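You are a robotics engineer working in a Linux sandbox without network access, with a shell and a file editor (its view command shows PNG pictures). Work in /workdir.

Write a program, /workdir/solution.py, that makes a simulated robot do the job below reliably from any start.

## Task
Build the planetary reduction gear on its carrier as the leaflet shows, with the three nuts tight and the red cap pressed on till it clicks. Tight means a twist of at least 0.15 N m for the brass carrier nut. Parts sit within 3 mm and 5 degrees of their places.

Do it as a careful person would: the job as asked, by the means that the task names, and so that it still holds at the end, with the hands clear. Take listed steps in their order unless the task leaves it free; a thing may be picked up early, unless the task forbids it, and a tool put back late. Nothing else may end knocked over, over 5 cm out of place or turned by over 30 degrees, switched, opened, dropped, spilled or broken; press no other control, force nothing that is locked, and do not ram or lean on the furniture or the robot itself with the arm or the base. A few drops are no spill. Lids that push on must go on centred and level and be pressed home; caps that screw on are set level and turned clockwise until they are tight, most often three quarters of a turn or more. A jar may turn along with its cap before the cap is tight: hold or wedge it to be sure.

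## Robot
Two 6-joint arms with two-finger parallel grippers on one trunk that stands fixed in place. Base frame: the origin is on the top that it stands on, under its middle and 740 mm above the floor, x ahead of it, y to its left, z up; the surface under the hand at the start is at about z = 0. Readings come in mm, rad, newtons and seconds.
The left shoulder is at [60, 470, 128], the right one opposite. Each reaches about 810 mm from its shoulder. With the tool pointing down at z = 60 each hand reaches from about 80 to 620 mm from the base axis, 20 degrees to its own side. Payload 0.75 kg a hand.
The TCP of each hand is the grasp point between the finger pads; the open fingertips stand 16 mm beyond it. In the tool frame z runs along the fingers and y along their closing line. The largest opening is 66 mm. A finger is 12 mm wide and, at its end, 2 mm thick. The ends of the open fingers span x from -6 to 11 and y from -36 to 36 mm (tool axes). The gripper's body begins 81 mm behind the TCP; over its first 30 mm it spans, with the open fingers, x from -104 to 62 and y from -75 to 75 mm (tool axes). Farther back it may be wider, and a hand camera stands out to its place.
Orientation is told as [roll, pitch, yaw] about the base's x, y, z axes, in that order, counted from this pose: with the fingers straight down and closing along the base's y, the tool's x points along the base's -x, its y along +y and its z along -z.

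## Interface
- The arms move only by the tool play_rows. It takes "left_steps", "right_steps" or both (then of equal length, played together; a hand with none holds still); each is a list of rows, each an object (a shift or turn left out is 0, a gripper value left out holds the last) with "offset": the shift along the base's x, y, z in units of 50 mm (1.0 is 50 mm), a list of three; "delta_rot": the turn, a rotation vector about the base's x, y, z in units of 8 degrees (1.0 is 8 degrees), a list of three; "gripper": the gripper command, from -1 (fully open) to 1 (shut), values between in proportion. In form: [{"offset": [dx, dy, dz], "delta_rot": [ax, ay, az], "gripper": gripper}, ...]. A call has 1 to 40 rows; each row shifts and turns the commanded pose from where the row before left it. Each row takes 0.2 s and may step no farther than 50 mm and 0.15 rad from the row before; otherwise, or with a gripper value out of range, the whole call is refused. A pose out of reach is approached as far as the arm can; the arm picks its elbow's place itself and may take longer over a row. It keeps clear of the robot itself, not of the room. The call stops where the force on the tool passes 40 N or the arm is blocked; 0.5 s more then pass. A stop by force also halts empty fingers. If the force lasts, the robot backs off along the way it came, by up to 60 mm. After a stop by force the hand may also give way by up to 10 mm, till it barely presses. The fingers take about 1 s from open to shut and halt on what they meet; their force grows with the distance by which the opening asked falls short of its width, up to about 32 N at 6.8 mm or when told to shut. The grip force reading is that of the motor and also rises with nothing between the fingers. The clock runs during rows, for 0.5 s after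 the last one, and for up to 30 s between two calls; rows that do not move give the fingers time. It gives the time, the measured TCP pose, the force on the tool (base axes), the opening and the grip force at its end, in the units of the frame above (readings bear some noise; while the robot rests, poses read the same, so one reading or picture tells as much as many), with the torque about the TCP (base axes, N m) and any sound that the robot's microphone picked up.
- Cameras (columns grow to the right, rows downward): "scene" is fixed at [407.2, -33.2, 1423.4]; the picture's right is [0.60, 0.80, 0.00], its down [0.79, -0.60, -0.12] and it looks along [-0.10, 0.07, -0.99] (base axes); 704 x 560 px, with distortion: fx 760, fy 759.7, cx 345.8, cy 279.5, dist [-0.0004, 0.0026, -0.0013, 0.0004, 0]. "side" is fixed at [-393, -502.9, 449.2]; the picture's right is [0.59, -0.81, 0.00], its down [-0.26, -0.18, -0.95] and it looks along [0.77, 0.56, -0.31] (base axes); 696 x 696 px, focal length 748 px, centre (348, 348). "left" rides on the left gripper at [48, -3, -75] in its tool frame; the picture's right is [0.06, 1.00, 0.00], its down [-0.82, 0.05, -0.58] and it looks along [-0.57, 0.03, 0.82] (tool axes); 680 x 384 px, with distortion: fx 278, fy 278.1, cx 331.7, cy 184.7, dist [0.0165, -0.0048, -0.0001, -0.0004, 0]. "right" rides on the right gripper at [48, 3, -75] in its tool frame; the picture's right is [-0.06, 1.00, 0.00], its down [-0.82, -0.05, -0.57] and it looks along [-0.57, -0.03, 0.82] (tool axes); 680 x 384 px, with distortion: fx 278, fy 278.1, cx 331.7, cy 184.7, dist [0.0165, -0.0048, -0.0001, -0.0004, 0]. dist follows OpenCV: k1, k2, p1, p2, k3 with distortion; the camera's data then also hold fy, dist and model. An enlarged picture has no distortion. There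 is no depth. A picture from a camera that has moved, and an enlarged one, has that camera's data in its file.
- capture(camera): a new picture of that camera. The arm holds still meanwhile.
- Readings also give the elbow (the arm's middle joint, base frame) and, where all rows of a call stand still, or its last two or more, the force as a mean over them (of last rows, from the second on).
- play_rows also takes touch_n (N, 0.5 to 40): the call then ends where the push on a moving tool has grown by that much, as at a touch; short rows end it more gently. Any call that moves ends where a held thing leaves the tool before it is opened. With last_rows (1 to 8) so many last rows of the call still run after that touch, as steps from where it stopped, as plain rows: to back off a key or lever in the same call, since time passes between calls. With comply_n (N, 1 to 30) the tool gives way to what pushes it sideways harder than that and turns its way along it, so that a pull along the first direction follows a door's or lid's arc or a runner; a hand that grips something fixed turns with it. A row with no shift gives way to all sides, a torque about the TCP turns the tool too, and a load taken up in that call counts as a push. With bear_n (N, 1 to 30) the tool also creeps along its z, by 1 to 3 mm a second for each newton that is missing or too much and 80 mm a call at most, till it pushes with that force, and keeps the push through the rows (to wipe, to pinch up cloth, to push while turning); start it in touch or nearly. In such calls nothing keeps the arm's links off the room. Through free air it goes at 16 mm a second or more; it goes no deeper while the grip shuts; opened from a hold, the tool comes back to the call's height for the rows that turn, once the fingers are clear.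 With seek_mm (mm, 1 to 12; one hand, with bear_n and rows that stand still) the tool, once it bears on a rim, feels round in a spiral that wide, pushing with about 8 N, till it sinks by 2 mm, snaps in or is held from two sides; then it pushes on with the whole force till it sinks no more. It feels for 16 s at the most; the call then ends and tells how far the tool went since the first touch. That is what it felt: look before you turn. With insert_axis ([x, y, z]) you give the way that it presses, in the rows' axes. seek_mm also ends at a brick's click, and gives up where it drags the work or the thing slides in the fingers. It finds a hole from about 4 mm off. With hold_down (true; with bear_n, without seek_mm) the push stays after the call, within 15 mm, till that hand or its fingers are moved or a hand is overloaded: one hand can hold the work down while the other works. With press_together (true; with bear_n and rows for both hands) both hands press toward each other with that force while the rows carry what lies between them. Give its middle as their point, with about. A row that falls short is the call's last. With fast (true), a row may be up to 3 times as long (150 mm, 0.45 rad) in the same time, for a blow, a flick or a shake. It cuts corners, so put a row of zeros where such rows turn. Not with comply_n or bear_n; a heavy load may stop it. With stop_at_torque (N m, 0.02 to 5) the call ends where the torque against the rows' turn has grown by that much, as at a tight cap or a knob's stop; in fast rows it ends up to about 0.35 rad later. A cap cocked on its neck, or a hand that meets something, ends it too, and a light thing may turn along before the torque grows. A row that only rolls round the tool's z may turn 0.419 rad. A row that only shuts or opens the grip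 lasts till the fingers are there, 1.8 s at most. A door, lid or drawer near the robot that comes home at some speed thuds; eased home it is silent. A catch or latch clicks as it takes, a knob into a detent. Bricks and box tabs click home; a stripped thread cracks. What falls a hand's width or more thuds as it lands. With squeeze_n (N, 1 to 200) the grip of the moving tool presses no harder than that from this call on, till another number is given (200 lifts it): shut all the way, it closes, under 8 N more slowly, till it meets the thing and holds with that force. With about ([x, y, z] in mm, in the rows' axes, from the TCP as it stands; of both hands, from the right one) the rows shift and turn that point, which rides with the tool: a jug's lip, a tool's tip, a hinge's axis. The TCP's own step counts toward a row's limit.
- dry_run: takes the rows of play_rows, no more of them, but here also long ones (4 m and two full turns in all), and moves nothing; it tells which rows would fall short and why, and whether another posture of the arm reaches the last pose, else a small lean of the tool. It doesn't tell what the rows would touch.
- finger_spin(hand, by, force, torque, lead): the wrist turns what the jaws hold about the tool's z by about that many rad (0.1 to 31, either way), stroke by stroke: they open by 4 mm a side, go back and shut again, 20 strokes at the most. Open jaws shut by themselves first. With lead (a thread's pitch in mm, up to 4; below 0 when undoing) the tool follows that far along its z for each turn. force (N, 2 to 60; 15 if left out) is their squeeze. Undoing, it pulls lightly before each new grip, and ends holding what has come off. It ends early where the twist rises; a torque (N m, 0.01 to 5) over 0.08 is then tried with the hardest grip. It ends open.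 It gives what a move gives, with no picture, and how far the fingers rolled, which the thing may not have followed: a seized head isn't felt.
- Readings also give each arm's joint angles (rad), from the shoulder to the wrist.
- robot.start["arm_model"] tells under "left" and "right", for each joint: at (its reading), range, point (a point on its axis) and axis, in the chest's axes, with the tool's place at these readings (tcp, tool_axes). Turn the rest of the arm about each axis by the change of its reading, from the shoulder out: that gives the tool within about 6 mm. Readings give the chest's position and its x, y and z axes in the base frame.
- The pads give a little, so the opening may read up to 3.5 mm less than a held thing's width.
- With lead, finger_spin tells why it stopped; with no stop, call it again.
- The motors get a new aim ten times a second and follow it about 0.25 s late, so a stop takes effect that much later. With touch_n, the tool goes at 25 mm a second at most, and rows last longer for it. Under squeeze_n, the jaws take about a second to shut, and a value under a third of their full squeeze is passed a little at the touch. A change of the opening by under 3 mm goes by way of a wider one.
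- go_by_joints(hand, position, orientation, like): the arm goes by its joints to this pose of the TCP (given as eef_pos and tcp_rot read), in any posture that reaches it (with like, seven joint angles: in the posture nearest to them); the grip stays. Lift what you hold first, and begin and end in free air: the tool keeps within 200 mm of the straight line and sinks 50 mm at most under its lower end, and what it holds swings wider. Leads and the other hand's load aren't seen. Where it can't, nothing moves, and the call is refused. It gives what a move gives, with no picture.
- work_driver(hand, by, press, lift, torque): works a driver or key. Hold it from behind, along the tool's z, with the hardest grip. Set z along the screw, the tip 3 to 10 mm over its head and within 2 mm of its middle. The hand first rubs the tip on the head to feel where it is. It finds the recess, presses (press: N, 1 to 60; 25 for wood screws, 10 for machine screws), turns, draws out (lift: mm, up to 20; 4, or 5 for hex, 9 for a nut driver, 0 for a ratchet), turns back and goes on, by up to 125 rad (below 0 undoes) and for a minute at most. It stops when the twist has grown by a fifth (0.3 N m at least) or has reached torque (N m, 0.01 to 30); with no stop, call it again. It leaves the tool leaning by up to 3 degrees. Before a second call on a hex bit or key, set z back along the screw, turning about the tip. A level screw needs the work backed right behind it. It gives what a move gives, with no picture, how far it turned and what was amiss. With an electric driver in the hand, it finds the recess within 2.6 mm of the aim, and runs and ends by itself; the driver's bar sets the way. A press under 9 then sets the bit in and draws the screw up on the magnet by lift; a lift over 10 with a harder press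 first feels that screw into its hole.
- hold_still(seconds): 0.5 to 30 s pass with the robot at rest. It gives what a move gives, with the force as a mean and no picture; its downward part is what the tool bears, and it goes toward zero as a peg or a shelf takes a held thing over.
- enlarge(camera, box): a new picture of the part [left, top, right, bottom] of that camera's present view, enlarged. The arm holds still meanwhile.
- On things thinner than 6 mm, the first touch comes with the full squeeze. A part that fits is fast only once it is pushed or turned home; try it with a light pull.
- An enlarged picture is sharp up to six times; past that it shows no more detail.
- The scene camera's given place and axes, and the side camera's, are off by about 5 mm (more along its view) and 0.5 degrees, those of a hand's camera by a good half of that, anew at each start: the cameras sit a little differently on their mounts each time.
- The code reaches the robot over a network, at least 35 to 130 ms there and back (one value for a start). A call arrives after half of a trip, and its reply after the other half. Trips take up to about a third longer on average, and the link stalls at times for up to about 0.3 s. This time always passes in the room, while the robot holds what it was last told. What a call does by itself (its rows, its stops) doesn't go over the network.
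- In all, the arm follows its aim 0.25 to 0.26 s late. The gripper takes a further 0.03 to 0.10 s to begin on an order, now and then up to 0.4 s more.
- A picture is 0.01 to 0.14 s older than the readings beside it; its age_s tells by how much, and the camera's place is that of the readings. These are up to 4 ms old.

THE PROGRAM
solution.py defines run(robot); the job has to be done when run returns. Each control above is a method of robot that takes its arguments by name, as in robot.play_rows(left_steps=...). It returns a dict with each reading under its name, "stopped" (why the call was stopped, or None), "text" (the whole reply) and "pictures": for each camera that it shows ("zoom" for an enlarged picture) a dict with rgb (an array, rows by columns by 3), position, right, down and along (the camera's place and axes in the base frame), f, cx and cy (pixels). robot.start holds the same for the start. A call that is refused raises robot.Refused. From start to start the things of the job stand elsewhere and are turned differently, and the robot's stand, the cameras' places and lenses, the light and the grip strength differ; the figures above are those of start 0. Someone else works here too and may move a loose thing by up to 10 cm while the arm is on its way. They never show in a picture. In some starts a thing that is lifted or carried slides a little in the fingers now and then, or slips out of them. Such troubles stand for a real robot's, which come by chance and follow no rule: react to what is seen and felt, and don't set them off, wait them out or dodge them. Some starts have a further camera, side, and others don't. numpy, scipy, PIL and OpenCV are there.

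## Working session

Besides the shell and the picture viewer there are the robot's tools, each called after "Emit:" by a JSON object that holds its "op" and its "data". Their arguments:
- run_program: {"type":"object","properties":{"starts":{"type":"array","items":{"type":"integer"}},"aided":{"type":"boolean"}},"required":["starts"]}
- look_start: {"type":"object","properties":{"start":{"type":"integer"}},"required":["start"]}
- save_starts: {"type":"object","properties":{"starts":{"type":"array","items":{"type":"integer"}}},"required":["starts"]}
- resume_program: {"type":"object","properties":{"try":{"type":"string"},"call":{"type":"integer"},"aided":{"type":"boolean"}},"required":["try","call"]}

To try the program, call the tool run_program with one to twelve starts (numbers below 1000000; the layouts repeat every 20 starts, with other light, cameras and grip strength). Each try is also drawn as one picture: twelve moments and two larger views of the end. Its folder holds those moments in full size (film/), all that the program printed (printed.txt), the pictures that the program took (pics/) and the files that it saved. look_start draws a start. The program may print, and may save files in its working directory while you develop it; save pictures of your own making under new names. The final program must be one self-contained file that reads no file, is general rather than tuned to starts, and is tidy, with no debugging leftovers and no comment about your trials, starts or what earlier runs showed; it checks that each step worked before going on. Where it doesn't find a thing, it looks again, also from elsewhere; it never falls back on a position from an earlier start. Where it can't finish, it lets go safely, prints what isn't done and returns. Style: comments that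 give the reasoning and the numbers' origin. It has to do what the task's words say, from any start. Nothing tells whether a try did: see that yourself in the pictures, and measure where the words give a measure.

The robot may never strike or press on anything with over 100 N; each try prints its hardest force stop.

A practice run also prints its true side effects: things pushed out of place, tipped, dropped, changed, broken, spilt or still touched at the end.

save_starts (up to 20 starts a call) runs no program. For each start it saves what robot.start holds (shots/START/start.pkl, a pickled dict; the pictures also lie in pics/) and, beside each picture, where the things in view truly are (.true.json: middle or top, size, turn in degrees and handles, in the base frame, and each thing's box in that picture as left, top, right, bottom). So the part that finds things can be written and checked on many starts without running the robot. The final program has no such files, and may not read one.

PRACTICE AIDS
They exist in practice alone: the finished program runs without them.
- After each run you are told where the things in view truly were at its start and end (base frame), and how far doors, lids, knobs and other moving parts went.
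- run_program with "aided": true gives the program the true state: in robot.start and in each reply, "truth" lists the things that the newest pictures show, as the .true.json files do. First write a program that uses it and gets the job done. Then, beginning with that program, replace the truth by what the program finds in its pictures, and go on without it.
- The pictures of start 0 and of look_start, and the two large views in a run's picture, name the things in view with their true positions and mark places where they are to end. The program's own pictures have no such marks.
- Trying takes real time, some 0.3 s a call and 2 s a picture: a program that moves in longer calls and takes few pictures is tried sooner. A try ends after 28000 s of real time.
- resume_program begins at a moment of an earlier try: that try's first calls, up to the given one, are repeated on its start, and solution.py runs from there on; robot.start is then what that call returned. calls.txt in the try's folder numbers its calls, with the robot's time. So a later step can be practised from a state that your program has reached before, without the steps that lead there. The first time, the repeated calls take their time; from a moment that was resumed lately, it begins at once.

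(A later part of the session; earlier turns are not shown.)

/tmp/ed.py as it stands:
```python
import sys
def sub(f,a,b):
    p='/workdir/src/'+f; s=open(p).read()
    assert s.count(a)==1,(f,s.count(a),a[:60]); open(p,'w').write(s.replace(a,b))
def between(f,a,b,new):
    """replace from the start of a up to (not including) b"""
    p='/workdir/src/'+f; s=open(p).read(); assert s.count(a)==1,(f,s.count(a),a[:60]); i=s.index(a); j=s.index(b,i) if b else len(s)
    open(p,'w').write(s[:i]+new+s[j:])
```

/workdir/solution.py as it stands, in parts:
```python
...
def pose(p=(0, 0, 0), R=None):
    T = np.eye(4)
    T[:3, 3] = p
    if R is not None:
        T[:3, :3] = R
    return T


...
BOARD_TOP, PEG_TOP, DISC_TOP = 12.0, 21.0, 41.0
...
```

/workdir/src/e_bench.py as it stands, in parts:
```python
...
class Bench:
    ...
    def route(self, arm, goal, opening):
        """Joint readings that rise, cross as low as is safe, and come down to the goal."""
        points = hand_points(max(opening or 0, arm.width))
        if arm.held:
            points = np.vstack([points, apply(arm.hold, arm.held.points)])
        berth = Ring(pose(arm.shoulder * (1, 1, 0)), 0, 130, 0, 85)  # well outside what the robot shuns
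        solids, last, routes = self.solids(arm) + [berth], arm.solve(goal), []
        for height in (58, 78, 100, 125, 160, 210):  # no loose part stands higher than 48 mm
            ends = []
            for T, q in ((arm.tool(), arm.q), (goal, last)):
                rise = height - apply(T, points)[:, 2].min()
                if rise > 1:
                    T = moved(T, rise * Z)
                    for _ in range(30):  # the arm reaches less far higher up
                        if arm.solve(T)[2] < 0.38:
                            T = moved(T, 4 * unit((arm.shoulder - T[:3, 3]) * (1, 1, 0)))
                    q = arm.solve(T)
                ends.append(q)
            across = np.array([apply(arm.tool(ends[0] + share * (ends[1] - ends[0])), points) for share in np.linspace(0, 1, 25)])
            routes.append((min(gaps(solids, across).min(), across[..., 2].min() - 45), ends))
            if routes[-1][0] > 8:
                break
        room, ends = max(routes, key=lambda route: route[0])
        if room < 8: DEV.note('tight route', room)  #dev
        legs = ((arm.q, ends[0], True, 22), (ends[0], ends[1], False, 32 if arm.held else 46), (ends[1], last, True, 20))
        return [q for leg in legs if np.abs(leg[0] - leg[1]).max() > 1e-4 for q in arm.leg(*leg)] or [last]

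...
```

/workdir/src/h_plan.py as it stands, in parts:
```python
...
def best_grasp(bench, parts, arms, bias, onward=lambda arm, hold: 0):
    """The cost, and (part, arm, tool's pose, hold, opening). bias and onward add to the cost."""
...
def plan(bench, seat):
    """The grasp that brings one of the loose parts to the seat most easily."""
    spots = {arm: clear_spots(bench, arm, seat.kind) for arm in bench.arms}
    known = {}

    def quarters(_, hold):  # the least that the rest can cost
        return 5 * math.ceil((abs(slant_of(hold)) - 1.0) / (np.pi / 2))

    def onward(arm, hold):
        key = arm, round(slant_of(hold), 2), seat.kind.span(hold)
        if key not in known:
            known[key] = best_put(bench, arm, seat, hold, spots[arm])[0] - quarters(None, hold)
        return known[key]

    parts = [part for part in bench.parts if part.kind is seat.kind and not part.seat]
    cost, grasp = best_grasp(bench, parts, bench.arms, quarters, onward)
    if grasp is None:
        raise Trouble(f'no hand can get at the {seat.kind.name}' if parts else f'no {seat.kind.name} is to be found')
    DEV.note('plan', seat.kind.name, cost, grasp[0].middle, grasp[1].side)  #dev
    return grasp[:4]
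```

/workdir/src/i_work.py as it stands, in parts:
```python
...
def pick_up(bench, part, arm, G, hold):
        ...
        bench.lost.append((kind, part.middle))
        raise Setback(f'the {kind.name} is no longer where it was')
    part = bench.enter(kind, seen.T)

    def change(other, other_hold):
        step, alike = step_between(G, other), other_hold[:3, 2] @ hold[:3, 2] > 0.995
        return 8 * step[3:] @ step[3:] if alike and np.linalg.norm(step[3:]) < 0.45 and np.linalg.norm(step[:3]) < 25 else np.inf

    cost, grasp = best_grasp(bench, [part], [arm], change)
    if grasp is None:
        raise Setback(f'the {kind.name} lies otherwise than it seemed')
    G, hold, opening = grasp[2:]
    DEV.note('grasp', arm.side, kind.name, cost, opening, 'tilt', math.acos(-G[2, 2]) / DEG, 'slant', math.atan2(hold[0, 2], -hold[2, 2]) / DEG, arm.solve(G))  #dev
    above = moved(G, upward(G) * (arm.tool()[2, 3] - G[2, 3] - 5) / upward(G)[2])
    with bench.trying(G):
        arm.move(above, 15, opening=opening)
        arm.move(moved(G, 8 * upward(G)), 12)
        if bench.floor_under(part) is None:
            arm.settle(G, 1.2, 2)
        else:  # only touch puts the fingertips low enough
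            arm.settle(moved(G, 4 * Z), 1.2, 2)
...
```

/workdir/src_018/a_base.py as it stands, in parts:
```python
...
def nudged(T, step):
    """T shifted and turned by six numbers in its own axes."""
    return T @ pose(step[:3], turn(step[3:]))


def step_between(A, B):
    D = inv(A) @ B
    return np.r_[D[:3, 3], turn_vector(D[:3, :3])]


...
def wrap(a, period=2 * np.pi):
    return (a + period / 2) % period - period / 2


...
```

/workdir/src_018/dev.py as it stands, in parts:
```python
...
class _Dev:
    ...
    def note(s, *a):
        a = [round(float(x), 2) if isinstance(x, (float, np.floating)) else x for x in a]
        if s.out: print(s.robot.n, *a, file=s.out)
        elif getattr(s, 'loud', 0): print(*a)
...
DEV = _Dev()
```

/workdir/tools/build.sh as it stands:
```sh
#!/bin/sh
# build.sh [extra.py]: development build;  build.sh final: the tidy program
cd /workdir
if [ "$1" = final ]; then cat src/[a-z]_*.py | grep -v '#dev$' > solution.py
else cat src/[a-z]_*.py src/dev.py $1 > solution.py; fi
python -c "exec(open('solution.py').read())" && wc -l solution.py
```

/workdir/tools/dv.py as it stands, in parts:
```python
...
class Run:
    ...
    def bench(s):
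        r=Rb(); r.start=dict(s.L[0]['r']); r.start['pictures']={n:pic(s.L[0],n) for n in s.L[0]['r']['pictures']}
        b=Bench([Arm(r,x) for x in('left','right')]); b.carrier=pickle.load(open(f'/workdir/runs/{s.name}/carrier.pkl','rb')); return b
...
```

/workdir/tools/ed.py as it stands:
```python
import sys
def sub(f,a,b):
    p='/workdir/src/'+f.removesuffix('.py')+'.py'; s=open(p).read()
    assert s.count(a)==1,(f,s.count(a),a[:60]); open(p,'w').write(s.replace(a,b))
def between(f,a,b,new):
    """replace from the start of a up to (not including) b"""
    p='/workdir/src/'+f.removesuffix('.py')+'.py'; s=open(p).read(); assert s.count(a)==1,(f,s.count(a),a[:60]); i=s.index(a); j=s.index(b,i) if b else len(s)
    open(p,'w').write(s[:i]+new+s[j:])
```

```bash
cd /workdir; cat src/a_base.py src/f_look.py
```

```text
import contextlib
import functools
import heapq
import math

import cv2
import numpy as np
from scipy.spatial.transform import Rotation

cv2.setNumThreads(1)
X, Y, Z = np.eye(3)
DEG = np.pi / 180


class Setback(Exception):
    """A step went wrong in a way that another try may mend."""


class Shortfall(Setback):
    """The robot cut a move short to keep clear of itself."""


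class Trouble(Exception):
    """Something that the program can't get past."""


# --------------------------------------------------------------------------------------------
# Poses: 4 x 4 matrices, mm and rad
# --------------------------------------------------------------------------------------------

def turn(vector):
    return cv2.Rodrigues(np.asarray(vector, float))[0]


def about_z(a):
    c, s = math.cos(a), math.sin(a)
    return np.array([[c, -s, 0], [s, c, 0], [0, 0, 1]])


def about_y(a):
    c, s = math.cos(a), math.sin(a)
    return np.array([[c, 0, s], [0, 1, 0], [-s, 0, c]])


def turn_vector(R):
    return Rotation.from_matrix(R).as_rotvec()


def pose(p=(0, 0, 0), R=None):
    T = np.eye(4)
    T[:3, 3] = p
    if R is not None:
        T[:3, :3] = R
    return T


def inv(T):
    return pose(-T[:3, :3].T @ T[:3, 3], T[:3, :3].T)


def apply(T, points):
    return np.asarray(points, float) @ T[:3, :3].T + T[:3, 3]


def nudged(T, step):
    """T shifted and turned by six numbers in its own axes."""
    return T @ pose(step[:3], turn(step[3:]))


def step_between(A, B):
    D = inv(A) @ B
    return np.r_[D[:3, 3], turn_vector(D[:3, :3])]


def carried(T):
    """Takes a small step of a frame to the step of a frame that rides on it at T."""
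    back = T[:3, :3].T
    return np.block([[back, back @ np.cross(np.eye(3), T[:3, 3]).T], [np.zeros((3, 3)), back]])


def between(A, B, share):
    return nudged(A, share * step_between(A, B))


def moved(T, shift):
    """T shifted in the base's axes."""
    return pose(T[:3, 3] + shift, T[:3, :3])


def unit(v):
    return np.asarray(v, float) / max(np.linalg.norm(v), 1e-9)


def wrap(a, period=2 * np.pi):
    return (a + period / 2) % period - period / 2


def polar(radius, angle, z=0.0):
    return np.array([radius * np.cos(angle), radius * np.sin(angle), z])


def circle(radius, z):
    return np.array([polar(radius, a, z) for a in np.linspace(0, 2 * np.pi, 12 + int(radius / 2), endpoint=False)])


def heading(v):
    return float(np.arctan2(v[1], v[0]))


def align(a, b):
    """The smallest turn that takes direction a to direction b."""
    axis = np.cross(a, b)
    return turn(unit(axis) * np.arctan2(np.linalg.norm(axis), np.dot(a, b)))


# --------------------------------------------------------------------------------------------
# Looking with a hand's camera, and learning from the fingers and the carrier where it truly is
# --------------------------------------------------------------------------------------------

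def look(arm, centre, size):
    """The hand camera's picture, enlarged round centre so that it is size (mm) high."""
    T = arm.tool() @ arm.mount
    lens = arm.robot.start['pictures'][arm.side]
    frame = np.array(lens['rgb'].shape[1::-1], float)
    P = apply(inv(T), centre)
    half = frame / 2 * np.clip(lens['f'] * size * np.linalg.norm(P) / P[2] ** 2 / frame[1], 1 / 6, 0.99)
    middle = np.clip(np.array([lens['cx'], lens['cy']]) + lens['f'] * P[:2] / P[2], half, frame - half)
    try:
        reply = arm.robot.enlarge(camera=arm.side, box=[float(v) for v in (*(middle - half), *(middle + half))])
    except arm.robot.Refused as refusal:
        raise Setback(f'a picture was refused: {refusal}') from refusal
    view = View(next(iter(reply['pictures'].values())), T)
    mask_fingers(view, arm.mount, arm.width)
    DEV.view(view, arm)  #dev
    return view


def mask_fingers(view, mount, opening):
    root = lattice((-25, 24), (opening / 2 + 14, opening / 2 + 130), (-40, -52))
    for points in (*finger_points(opening, (0, 55, 75)), root, root * (1, -1, 1)):
        view.ignore(view.silhouette(apply(inv(mount), points), int(view.f / 200) + 2))


def sighting_pose(arm, target, distance, R):
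    """The tool's pose in which the camera has target this far off, 18 degrees from the tool's z:
    the fingertips begin at 27."""
    return pose(target - R @ (arm.mount[:3, 3] + distance * about_y(-18 * DEG) @ Z), R)


def vantage(bench, arm, target, distance, yaws):
    """A clear pose from which the camera looks down on target; None if there is none."""
    across = np.cross(unit((target - arm.shoulder) * (1, 1, 0)), Z)
    solids, points, choices = bench.solids(), hand_points(WIDEST), []
    for yaw in yaws:
        for lean in np.arange(-5, 6) * 0.15:
            T = sighting_pose(arm, target, distance, turn(lean * across) @ about_z(yaw) @ DOWN)
            slant = math.acos(unit((T @ arm.mount)[:3, 3] - target)[2])
            cost = arm.strain(T) + 3 * abs(slant - 0.3) + 0.2 * abs(arm.solve(T)[5] - arm.q[5])
            if np.isfinite(cost) and gaps(solids, apply(T, points)).min() > 15:
                choices.append((cost, T))
    return next((T for _, T in sorted(choices, key=lambda choice: choice[0]) if bench.permits(arm, T)), None)


def shifted(view, T, pixels):
    return moved(T, np.r_[pixels * T[2, 3] / view.f, 0])


def find_fingers(arm):
    """Their tips' edges, as a Fit of the tool's pose."""
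    shape = Shape()
    for side in (-1, 1):
        y = arm.width / 2 - 0.12
        outer, near, far = np.array([(8.4, y + 1.49, 16), (8.34, y, 16), (-1.68, y, 16)]) * (1, side, 1)
        shape.line(outer, near, 3).line(near, far, 14)
        shape.line(outer, outer + 25 * np.array([0.189, 0.479 * side, -1]), 30)
        shape.line(far, far + 25 * np.array([-0.352, 0.096 * side, -1]), 30)
    view = look(arm, apply(arm.tool(), TIP), 0.56 * arm.width + 22)
    view.blind[:] = 0
    T = inv(arm.mount)
    _, shift = view.slide(shape, T, view.f * 0.07, 1 + int(view.f / 500))
    return view.fit(shape, shifted(view, T, shift), spread(4, 0.01), 6)


def find_carrier(view, guess, reach):
    tries, loose = [], spread(10, 0.1)
    yaws, heights = ((0, -0.06, 0.06, -0.12, 0.12), (0, -15, 15)) if reach > 20 else ((0,), (0,))
    for yaw in yaws:
        for height in heights:
            T = inv(view.T) @ guess @ pose(height * Z, about_z(yaw))
            score, shift = view.slide(CARRIER, T, reach * view.f / T[2, 3], 3, 160)
            tries.append((score, shifted(view, T, shift)))
    tries.sort(key=lambda found: -found[0])
    best = max((view.fit(CARRIER, T, loose, 8) for _, T in tries[:4]), key=lambda fit: fit.score)
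    return view.fit(CARRIER, best.T, loose, 3)


def calibrate(arms, sightings, carrier):
    """Least squares over both arms' errors and the carrier's pose, which is level at a known height.

    A sighting is (arm, its joints, a Fit of the carrier), or (arm, None, a Fit of its fingers).
    """
    prior = np.r_[[0.05] * 6, [0.002] * 3, [2.5] * 3, [0.005] * 3]  # how large the errors may be
    for round_ in range(6):
        level = pose((*carrier[:2, 3], DISC_TOP), about_z(heading(carrier[:, 0])))
        x = np.r_[arms[0].errors, arms[1].errors, step_between(level, carrier)]
        A = np.diag(1 / np.r_[prior, prior, 100, 100, 0.1, 0.0003, 0.0003, 0.3] ** 2)
        b = -A @ x
        for arm, q, fit in sightings:
            H, first = np.zeros((6, 36)), 15 * arms.index(arm)
            seen = arm.mount @ fit.T
            H[:, first + 9:first + 15] = carried(fit.T)
            noise = fit.covariance + spread(0.1, 0.0003)
            if q is None:
                miss = step_between(np.eye(4), seen)
            else:
                joints = carried(seen) @ arm.rates(arm.true_angles(q))
                H[:, first:first + 6] = joints
                H[:, first + 6:first + 9] = (joints * arm.weights(q))[:, [1, 2, 4]]
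                H[:, 30:] = -np.eye(6)
                noise = noise + spread(0.15, 0.001, seen)
                miss = step_between(carrier, arm.tool(q) @ seen)
            weight = np.linalg.inv(noise)
            if round_ > 2:  # a sighting that disagrees with the rest counts for less
                weight /= 1 + miss @ weight @ miss / 30
            A += H.T @ weight @ H
            b -= H.T @ weight @ miss
        change = np.linalg.solve(A, b)
        arms[0].errors, arms[1].errors = x[:15] + change[:15], x[15:30] + change[15:30]
        carrier = nudged(carrier, change[30:])
    return carrier


# Views of the carrier that differ enough to tell the joints' errors apart:
# distance, and the tool's yaw, pitch and roll from facing it. The right arm has to lean to see it.
STANCES = {'left': [(330, 0, -0.12, 0), (220, -1.2, 0.1, 0), (260, -2.2, -0.1, 0), (280, -0.3, -0.15, -0.45),
                    (300, 0, -0.35, 0), (280, 0.3, -0.15, 0.45), (230, 1.2, 0.1, 0), (200, 0, 0, 0)],
           'right': [(360, 0, -0.25, 0), (400, -0.5, -0.6, 0.2), (330, -0.8, -0.3, 0.4), (280, 0, -0.35, 0),
                     (420, 0.3, -0.6, 0), (330, 0.8, -0.3, -0.4), (230, 0, -0.3, 0)]}


def get_bearings(bench):
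    """Finds the carrier and takes out the errors of some degrees in the arms' readings."""
    sightings = []
    carrier = pose((280, 100, DISC_TOP))
    for arm in bench.arms[::-1]:
        side = np.sign(arm.shoulder[1])
        for pitch in (0.5, 0.2, 0.7):  # other backgrounds, should the fingers not stand out
            arm.move(pose((320, 410 * side, 250), about_z(-0.4 * side) @ about_y(pitch) @ DOWN), 45, False)
            for opening in (20, WIDEST):
                arm.grip(opening)
                fit = find_fingers(arm)
                DEV.note('fingers', arm.side, fit.score)  #dev
                if fit.score > 0.45:
                    sightings.append((arm, None, fit))
                    calibrate(bench.arms, sightings, carrier)
            if sum(seer is arm for seer, _, _ in sightings) >= 2:
                break

    def sight(arm, guess, stance, reach):
        distance, yaw, pitch, roll = stance
        R = about_z(heading(guess[:3, 3] - arm.shoulder) + yaw) @ turn(roll * X) @ about_y(pitch) @ DOWN
        T = sighting_pose(arm, guess[:3, 3], distance, R)
        if not np.isfinite(arm.strain(T)):
            return False
        arm.move(T, 45, False)
        view = look(arm, guess[:3, 3], 150 + 2 * reach)
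        fit = find_carrier(view, guess, reach)
        DEV.note('carrier', arm.side, fit.score, step_between(guess, view.T @ fit.T) * (1, 1, 1, 57, 57, 57))  #dev
        if fit.score > 0.35:
            sightings.append((arm, arm.q.copy(), fit))
            bench.carrier = calibrate(bench.arms, sightings, guess)
        return fit.score > 0.35

    left = bench.arms[0]
    places = [moved(carrier, (x, y, 0)) for y in (0, 130, -130, 260) for x in (0, 120)]
    if not any(sight(left, place, STANCES['left'][0], 80) for place in places):
        raise Trouble('the carrier was not found')
    for arm, other in (bench.arms, bench.arms[::-1]):
        bench.park(other)
        seen = int(arm is left)
        for stance in STANCES[arm.side][seen:]:
            seen += sight(arm, bench.carrier, stance, 15 if seen else 70)
        if seen < 3:
            raise Trouble(f'the {arm.side} camera could not make out the carrier')
    DEV.note('errors', *(arm.errors[:6] / DEG for arm in bench.arms), bench.carrier[:3, 3], heading(bench.carrier[:, 0]) / DEG)  #dev
```

```bash
cd /workdir; cat src/d_arm.py
```

```text
# --------------------------------------------------------------------------------------------
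# An arm: its true pose from its readings, and moves that allow for its soft, sticky joints
# --------------------------------------------------------------------------------------------

DOWN = np.diag([-1.0, 1.0, -1.0])  # the tool's axes at roll = pitch = yaw = 0
TIP = np.array([3.4, 0.0, 16.0])   # the middle between the fingertips, in the tool's axes
WIDEST = 66.0
STIFFNESS = np.array([60, 200, 170, 20, 35, 10])  # N m per rad, from the joints' give under load


def grip_row(opening):
    return {'gripper': float(np.clip(1 - 2 * opening / WIDEST, -1, 1))}


def move_row(A, B, parts=1):
    """One of so many equal rows that lead from pose A to pose B."""
    return {'offset': list((B[:3, 3] - A[:3, 3]) / parts / 50),
            'delta_rot': list(turn_vector(B[:3, :3] @ A[:3, :3].T) / parts / (8 * DEG))}


class Arm:
    """Joints are counted as: heading, upper arm from upright, elbow bend, roll, pitch, spin."""

    def __init__(self, robot, side):
        self.robot, self.side = robot, side
        start = robot.start
        model = start['arm_model'][side]
        shoulder, elbow, wrist = np.array(model['point'])[[1, 3, 5]]
        self.shoulder = shoulder + start['chest position']
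        self.lengths = np.linalg.norm([elbow - shoulder, wrist - elbow, model['tcp'] - wrist], axis=1)
        crook = math.acos(unit(elbow - shoulder)[2]) - model['at'][1]  # the upper arm isn't straight
        self.limits = np.array(model['range'])[[0, 1, 3, 4, 5, 6]] + np.outer([0, crook, -crook, 0, 0, 0], [1, 1])
        # The robot keeps the hand out of this space, give or take 10 mm, as dry runs tell.
        self.shunned = Ring(pose(self.shoulder * (1, 1, 0)), 0, 117, -50, 75)
        self.heard = ''
        self.take_in(start)
        self.drawn_mount = inv(self.frames(self.q)[0]) @ camera_pose(start['pictures'][side])
        self.errors = np.zeros(15)  # six joint zeros, the give of three joints, the camera's seat
        # Command less reading, per joint (mrad): friction, friction under load, sag, a constant.
        # These are typical values; the arm learns its own as it moves. The first six numbers of
        # the doubt are for the commanded pose itself, which the robot doesn't tell.
        self.lag = np.array([[4.7, 1, 5, 2.5, 1.5, 5.5], [0, 12, 1.5, 0, 1, 0], [0, -16, -12, -8, -4, 0], [0] * 6]) / 1000
        self.doubt = np.diag(np.r_[np.zeros(6), np.repeat([1.5, 2.5, 7, 2], 6) / 1000] ** 2)
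        self.load = 0.0                    # what pulls the hand down (N); below 0 it presses
        self.held, self.hold = None, None  # the kind of part in the hand, and its pose in the tool's axes
        self.lose_aim()

    def frames(self, q):
        """The tool's pose, and each joint's axis and a point on it."""
        waist = about_z(q[0])
        upper = waist @ about_y(q[1])
        fore = upper @ about_y(q[2])
        rolled = fore @ about_z(q[3])
        tool = rolled @ about_y(q[4]) @ about_z(q[5])
        elbow = self.shoulder + self.lengths[0] * upper[:, 2]
        wrist = elbow + self.lengths[1] * fore[:, 2]
        return (pose(wrist + self.lengths[2] * tool[:, 2], tool),
                np.array([Z, waist[:, 1], waist[:, 1], fore[:, 2], rolled[:, 1], tool[:, 2]]),
                np.array([self.shoulder, self.shoulder, elbow, wrist, wrist, wrist]))

    def angles(self, T):
        """The joints, elbow up, that put the tool at T or stretch toward it."""
        a, b, c = self.lengths
        x, y, z = T[:3, 3] - c * T[:3, 2] - self.shoulder
        out = math.hypot(x, y)
        bend = math.acos(min(1.0, max(-1.0, (out * out + z * z - a * a - b * b) / (2 * a * b))))
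        upper = math.atan2(out, z) - math.atan2(b * math.sin(bend), a + b * math.cos(bend))
        W = (about_z(math.atan2(y, x)) @ about_y(upper + bend)).T @ T[:3, :3]
        return np.array([math.atan2(y, x), upper, bend, math.atan2(W[1, 2], W[0, 2]),
                         math.acos(min(1.0, max(-1.0, W[2, 2]))), math.atan2(W[2, 1], -W[2, 0])])

    def weights(self, q):
        """The arm's own weight on each joint, as a share of about the most that it gets."""
        fore = math.sin(q[1] + q[2])
        hand = fore * math.cos(q[4]) + math.cos(q[1] + q[2]) * math.sin(q[4]) * math.cos(q[3])
        return np.array([0, 0.55 * math.sin(q[1]) + 0.55 * fore + 0.15 * hand, fore + 0.3 * hand,
                         -fore * math.sin(q[4]) * math.sin(q[3]),
                         math.cos(q[1] + q[2]) * math.sin(q[4]) + fore * math.cos(q[4]) * math.cos(q[3]), 0])

    def true_angles(self, q):
        give = np.zeros(6)
        give[[1, 2, 4]] = self.errors[6:9]
        return q + self.errors[:6] + give * self.weights(q)

    def tool(self, q=None):
        """Where the tool truly is."""
        return self.frames(self.true_angles(self.q if q is None else q))[0]

    def solve(self, T):
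        """The readings at which the tool is truly at T."""
        true = q = self.angles(T)
        for _ in range(3):
            q = q + true - self.true_angles(q)
        return q

    def slack(self, q):
        """How far (rad) q keeps from the joints' ends, from a straight elbow or wrist, and from
        poking the elbow out to the side, where a wall may be."""
        outward = np.sign(self.shoulder[1]) * math.sin(q[0]) * math.sin(q[1])
        return min((q - self.limits[:, 0]).min(), (self.limits[:, 1] - q).min(), q[2] - 0.35, q[4] - 0.2,
                   2.0 - abs(q[3]), 2 * (0.25 - outward))

    def near_base(self, point):
        return math.hypot(*(point - self.shoulder)[:2]) < 240

    def strain(self, T):
        """A cost that grows as the arm nears the end of its reach, where it is soft and inexact, or its own base."""
        q = self.solve(T)
        slack = self.slack(q)
        if self.near_base(T[:3, 3]):
            room = self.shunned.distance(apply(self.frames(q)[0], hand_points(WIDEST))).min()
            slack = min(slack, (room + 10) / 50)
        return np.inf if slack < 0.02 else 1.5 * math.exp(-slack / 0.2)

    @property
    def mount(self):
        return nudged(self.drawn_mount, self.errors[9:])

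    @property
    def has_it(self):
        """Whether the fingers are shut on something as wide as what they took; the pads give by 3.5 mm."""
        return self.held is not None and -6 < self.width - self.held.span(self.hold) < 4

    def take_in(self, reply):
        self.reply = reply
        R = Rotation.from_euler('xyz', reply[self.side + '_tcp_rot']).as_matrix() @ DOWN
        self.q = self.angles(pose(reply[self.side + '_eef_pos'], R))
        self.width = reply[self.side + '_grip_width']
        self.heard += str(reply.get('heard', ''))

    def rates(self, q):
        """How the tool moves, in its own axes, with each joint."""
        T, axes, points = self.frames(q)
        return np.vstack([(np.cross(axes, T[:3, 3] - points) @ T[:3, :3]).T, (axes @ T[:3, :3]).T])

    def causes(self, q, lean):
        weights = self.weights(q)
        return np.array([lean, lean * np.abs(weights), weights, np.ones(6)])

    def command(self, q, lean):
        aim = q + (self.lag * self.causes(q, lean)).sum(0)
        if self.load:
            T, axes, points = self.frames(q)
            aim += self.load * np.cross(axes, T[:3, 3] - points)[:, 2] / 1000 / STIFFNESS
        return aim

    def learn(self, slid):
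        """A Kalman step from the joints that slid to rest in free air."""
        T = self.frames(self.aim)[0]
        joints = np.linalg.inv(self.rates(self.aim))
        joints[:, :3] = joints[:, :3] @ T[:3, :3].T
        H = np.hstack([-joints] + [np.diag(row) for row in self.causes(self.q, self.lean)])[slid]
        # The motors' aim wanders by some mrad in the tool's turn, far less in its place.
        noise = (joints * np.repeat([0.3, 0.0035], 3) ** 2) @ joints.T + 0.0012 ** 2 * np.eye(6)
        noise, surprise = noise[np.ix_(slid, slid)], (self.aim - self.command(self.q, self.lean))[slid]
        self.unsure(0.15, 0.0005)
        excess = surprise @ np.linalg.solve(H @ self.doubt @ H.T + noise, surprise) / 40
        if excess > 1:  # something was touched, or the command has jumped: that isn't friction
            self.unsure(3 * math.sqrt(excess), 0.01 * math.sqrt(excess))
            DEV.note('  surprise', excess, surprise * 1000)  #dev
        gain = self.doubt @ H.T @ np.linalg.inv(H @ self.doubt @ H.T + noise)
        change = gain @ surprise
        self.doubt -= gain @ H @ self.doubt
        self.lag += change[6:].reshape(4, 6)
        self.aim = self.angles(pose(T[:3, 3] + change[:3], T[:3, :3] @ turn(change[3:6])))

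    def unsure(self, shift, angle):
        self.doubt[:6, :6] += np.diag(np.repeat([shift, angle], 3) ** 2)

    def bear(self, load):
        self.unsure(0.4 * abs(load - self.load), 0)
        self.load = load

    def lose_aim(self):
        """The robot has set its command by itself, to about where the arm is."""
        self.lean = np.zeros(6)
        self.aim = self.command(self.q, self.lean)
        self.unsure(8, 0.02)

    def play(self, rows, **options):
        try:
            self.take_in(self.robot.play_rows(**{self.side + '_steps': rows}, **options))
        except self.robot.Refused as refusal:
            raise Setback(f'a move was refused: {refusal}') from refusal
        if self.reply['stopped']:
            self.lose_aim()
            raise Setback(self.reply['stopped'])
        if 'out of reach' in self.reply['text']:
            self.lose_aim()
            self.unsure(15, 0.05)
            raise Shortfall(f'the {self.side} arm fell short')

    def send(self, aims, opening=None, **options):
        """Plays joint commands as rows."""
        poses, rows = [self.frames(aim)[0] for aim in (self.aim, *aims)], []
        for A, B in zip(poses, poses[1:]):
            step = step_between(A, B)
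            parts = int(max(np.linalg.norm(step[:3]) / 49, np.linalg.norm(step[3:]) / 0.148)) + 1
            rows += [move_row(A, B, parts)] * parts
        if opening is not None:
            rows[0] = dict(rows[0], **grip_row(opening))
        for first in range(0, len(rows), 40):
            self.play(rows[first:first + 40], **options)
        self.aim = aims[-1]

    def would_follow(self, path):
        """Asks the robot whether it would go through these joint readings."""
        poses = [self.frames(aim)[0] for aim in (self.aim, *(self.command(q, np.zeros(6)) for q in path))]
        rows = [dict(move_row(A, B), **grip_row(WIDEST)) for A, B in zip(poses, poses[1:])]
        try:
            return 'fall short' not in self.robot.dry_run(**{self.side + '_steps': rows})['text']
        except self.robot.Refused:
            return False

    def leg(self, start, end, straight, speed):
        """Joint readings, one a row, that ease from start to end; speed is in mm a row."""
        A, B = self.tool(start), self.tool(end)
        step = step_between(A, B)
        turned = max(np.linalg.norm(step[3:]), np.abs(end - start).max())
        rows = max(np.linalg.norm(step[:3]) / speed, turned / min(0.135, speed / 200))
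        pace = np.minimum(np.arange(1, int(rows) + 4), 3.0)
        pace = np.minimum(pace, pace[::-1] - 0.5)
        shares = np.cumsum(pace) / pace.sum()
        if straight:
            return [self.solve(nudged(A, share * step)) for share in shares[:-1]] + [end]
        return [start + share * (end - start) for share in shares]

    def follow(self, path, free=True, opening=None):
        """Leads each joint by its friction in the way that it has to go. free: nothing is touched."""
        aims, last, run = [], self.q, np.zeros(6)
        for q in path:
            step = q - last
            lean = np.where(np.abs(step) > 1e-5, np.sign(step), self.lean)
            run = np.where(lean == self.lean, run, 0) + np.abs(step)
            self.lean, last = lean, q
            aims.append(self.command(q, lean))
        self.send(aims + aims[-1:], opening)
        if free:
            self.learn(run > 0.008)

    def move(self, T, speed=30.0, straight=True, **options):
        self.follow(self.leg(self.q, self.solve(T), straight, speed), **options)

    def miss(self, T):
        return self.tool()[:3, 3] - T[:3, 3]

    def settle(self, T, tolerance, tries=3):
        """Brings the tool to T within the tolerance (mm). Joints stick in small corrections, so
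        each new try takes a run-up from above and from one side."""
        self.move(T, 8)
        run_up = self.solve(moved(T, 6 * Z + 4 * unit(np.cross(Z, T[:3, 3] - self.shoulder))))
        goal = T
        for _ in range(tries):
            DEV.note('  settle', self.miss(T))  #dev
            if np.linalg.norm(self.miss(T) * (1, 1, 0.4)) < tolerance:
                return
            goal = moved(goal, -0.4 * self.miss(T))  # about that share of a miss repeats itself
            self.follow(self.leg(self.q, run_up, True, 8)[1:] + self.leg(run_up, self.solve(goal), True, 8))
        DEV.note('  settle', self.miss(T), 'gave up')  #dev
        if np.linalg.norm(self.miss(T) * (1, 1, 0.5)) > 3.5:
            raise Setback('the hand did not get to its place')

    def relax(self):
        """Takes away any push that the hand has on what it touches."""
        self.bear(0)
        self.follow([self.q], free=False)

    def grip(self, opening):
        self.send([self.aim], opening)

    def roll(self, angle, opening, **options):
        """Sets the fingers, then turns the last joint alone, as fast as it may go."""
        count = int(abs(angle) / 0.41) + 1
        row = {'delta_rot': list(self.frames(self.aim)[0][:3, 2] * angle / count / (8 * DEG))}
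        self.play([grip_row(opening)] + [row] * count, **options)
        self.aim = self.aim + (0, 0, 0, 0, 0, angle)
        self.lean[5] = np.sign(angle)

    def twist(self, angle, **options):
        """Turns the tool slowly about the middle of its pads, where they bear evenly."""
        T = self.frames(self.aim)[0] @ pose(TIP)
        angles = np.linspace(0, angle, int(angle / 0.1) + 2)
        self.send([self.angles(T @ pose(R=about_z(a)) @ pose(-TIP)) for a in (*angles[1:], angle, angle)], **options)
```

```bash
cd /workdir; cat > /tmp/e5.py <<'EOF'
exec(open('/workdir/tools/ed.py').read())
sub('a_base','import contextlib\n','''"""Builds the planetary reduction gear on its carrier, in the order of the leaflet: pins, thrust ring,
washers, cages, sun, planets, annulus, cover, nuts, cap.

The arms' readings are off by some degrees, and the parts fit to about a millimetre. So the program
first finds the carrier with both hand cameras, and works out the arms' errors from those pictures.
It then looks over the board for the loose parts. Each is taken by whichever hand gets at it best,
and is set down on the way if it has to be turned up or passed to the other hand. Before it goes in,
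the part is measured in the fingers and the carrier is measured anew; afterwards a picture has to show
it in its seat. A step that fails raises a Setback: the hand gets clear, what has fallen or been moved
is looked for, and the step is tried again.

Lengths are in mm, angles in rad and forces in N.
"""
import contextlib
''')
sub('f_look','''    carrier = pose((280, 100, DISC_TOP))
''','''    carrier = pose((280, 100, DISC_TOP))  # only where the search begins: before the robot, in both arms' sight
''')
EOF
python /tmp/e5.py; tools/build.sh final; python - <<'EOF'
import ast,re,collections
s=open('/workdir/solution.py').read(); t=ast.parse(s)
names=collections.Counter(n.id for n in ast.walk(t) if isinstance(n,ast.Name) and isinstance(n.ctx,ast.Load))+collections.Counter(n.attr for n in ast.walk(t) if isinstance(n,ast.Attribute) and isinstance(n.ctx,ast.Load))
for n in ast.walk(t):
    if isinstance(n,(ast.FunctionDef,ast.ClassDef)) and not names[n.name] and not n.name.startswith('__'): print('unused def',n.name)
    if isinstance(n,ast.Attribute) and isinstance(n.ctx,ast.Store) and not names[n.attr]: print('unused attr',n.attr)
for f in ast.walk(t):
    if isinstance(f,ast.FunctionDef):
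        loads={n.id for n in ast.walk(f) if isinstance(n,ast.Name) and isinstance(n.ctx,ast.Load)}
        for n in ast.walk(f):
            if isinstance(n,ast.Name) and isinstance(n.ctx,ast.Store) and n.id not in loads and n.id!='_': print('unused local',f.name,n.id)
            if isinstance(n,ast.arg) and n.arg not in loads and n.arg not in('self','_'): print('unused arg',f.name,n.arg)
for n in t.body:
    if isinstance(n,ast.Assign):
        for m in ast.walk(n):
            if isinstance(m,ast.Name) and isinstance(m.ctx,ast.Store) and not names[m.id]: print('unused const',m.id)
print('DEV' in s, max(len(l) for l in s.split('\n')), sum(len(l)>130 for l in s.split('\n')), sum(len(l)>120 for l in s.split('\n')))
EOF
```

```text
2389 solution.py
unused def between
unused def wrap
unused local plan cost
unused local pick_up cost
unused local route room
False 138 6 23
```

```bash
cd /workdir; cat > /tmp/e6.py <<'EOF'
exec(open('/workdir/tools/ed.py').read())
sub('a_base','''def between(A, B, share):
    return nudged(A, share * step_between(A, B))


''','')
sub('a_base','''def wrap(a, period=2 * np.pi):
    return (a + period / 2) % period - period / 2


''','')
sub('h_plan',"    cost, grasp = best_grasp(bench, parts, bench.arms, quarters, onward)","    _, grasp = best_grasp(bench, parts, bench.arms, quarters, onward)")
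sub('h_plan',"DEV.note('plan', seat.kind.name, cost,","DEV.note('plan', seat.kind.name, _,")
sub('i_work',"    cost, grasp = best_grasp(bench, [part], [arm], change)","    _, grasp = best_grasp(bench, [part], [arm], change)")
sub('i_work',"DEV.note('grasp', arm.side, kind.name, cost,","DEV.note('grasp', arm.side, kind.name, _,")
sub('e_bench',"        room, ends = max(routes, key=lambda route: route[0])\n        if room < 8: DEV.note('tight route', room)  #dev","        _, ends = max(routes, key=lambda route: route[0])\n        if _ < 8: DEV.note('tight route', _)  #dev")
EOF
python /tmp/e6.py; grep -n "wrap(\|[^_]between(" src/*.py /tmp/x_*.py | head; for f in src/[a-z]_*.py; do grep -v '#dev$' $f | awk -v f=$f 'length>120{print f": "$0}'; done
```

```text
src/b_vision.py:         self.tensor, self.floor = edge_tensor(np.sqrt(self.rgb.astype(np.float32) + 8), 0.004)  # the root evens out the grain
src/b_vision.py:         self.tensor, self._maps = self.tensor * cv2.blur(np.float32(within), (3, 3))[..., None] + outlines * self.floor / floor, {}
src/b_vision.py:         score = self.direction_maps(slack)[k[:, None, None], v[:, :, None], u[:, None, :]].sum(0, np.uint16) / (255 * most)
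src/c_parts.py: THRUST = Kind('thrust ring', Shape().tube(17.5, 0, 3, 0.8, bore=7.55, bore_bevel=0.8), [(7.5, 17.5, 0, 3)], (35, -1.2, 0.5))
src/c_parts.py: SOCKET = Kind('socket', Shape().ring(12, 10).ring(6.7, 10).ring(12, 0, weight=0.5, slopes=SIDE).solid(12, 0, 10, holes=[(0, 0, 6.7)]),
src/d_arm.py:         self.lag = np.array([[4.7, 1, 5, 2.5, 1.5, 5.5], [0, 12, 1.5, 0, 1, 0], [0, -16, -12, -8, -4, 0], [0] * 6]) / 1000
src/e_bench.py:         # The middle of the leaflet's foot in the carrier's axes, and its width: till it is found, all the room behind the board.
src/e_bench.py:                 Box(ground @ self.leaflet @ self.LEAN, (0, -half, 0), (100, half, 305)), Box(ground, (420, -1500, 0), (1000, 1500, 1000)),
src/e_bench.py:             across = np.array([apply(arm.tool(ends[0] + share * (ends[1] - ends[0])), points) for share in np.linspace(0, 1, 25)])
src/e_bench.py:         legs = ((arm.q, ends[0], True, 22), (ends[0], ends[1], False, 32 if arm.held else 46), (ends[1], last, True, 20))
src/g_find.py:         side = about_y(np.pi / 2 + 0.09) @ about_z(30 * DEG) if kind is NUT else about_y(np.pi / 2)  # on flange and flat
src/g_find.py:         for tilt in (0.1, 0.2, 0.35, 0.5) if kind.radius > 40 else np.arange(1, 7 if kind.reversible else 11) * 15 * DEG:
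src/g_find.py:         flat, blind = (cv2.warpPerspective(image, lens @ (inv(view.T) @ T)[:3, [0, 1, 3]] @ grid, (int(2 * half / step),) * 2,
src/g_find.py:                                            flags=cv2.WARP_INVERSE_MAP | cv2.INTER_LINEAR, borderValue=1) for image in (gray, view.blind))
src/g_find.py:     return found[0] if found[0].quality + credit * as_expected > needed or found[0].worth > 2.2 else None  # or a long outline
src/g_find.py:             if sunk and not part.kind.turns or part.kind is sighting.kind and np.linalg.norm(part.middle - sighting.middle) < 9:
src/g_find.py:         return (s for s in sorted(found, key=lambda s: -s.worth) if s.kind in bench.missing() and not overlaps(bench, s))
src/g_find.py:     return identify(bench, view, [kind] + rivals(kind), middle, sighting.T if upright or fallen else None, 0.07 if upright else -0.04)
src/h_plan.py:         return [bench.carrier @ pose(at + self.height * Z, about_z((phase or 0) + 2 * np.pi * k / count)) for k in range(count)]
src/h_plan.py:         found = [(moved(G, lift * Z), inv(moved(G, lift * Z)) @ G @ hold) for G, hold, lift in lifts if not lift or G[2, 2] < -0.98]
src/h_plan.py:         cost = crowding(solids, G, kind.span(hold) + 6) + 0.3 * arm.strain(raised(G, 54 if level is not None else DISC_TOP + 54))
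src/h_plan.py:             further = best_grasp(bench, [Part(kind, T)], bench.arms, lambda _, new: 0 if abs(slant_of(new)) < limit else np.inf)
src/i_work.py:         return 8 * step[3:] @ step[3:] if alike and np.linalg.norm(step[3:]) < 0.45 and np.linalg.norm(step[:3]) < 25 else np.inf
```

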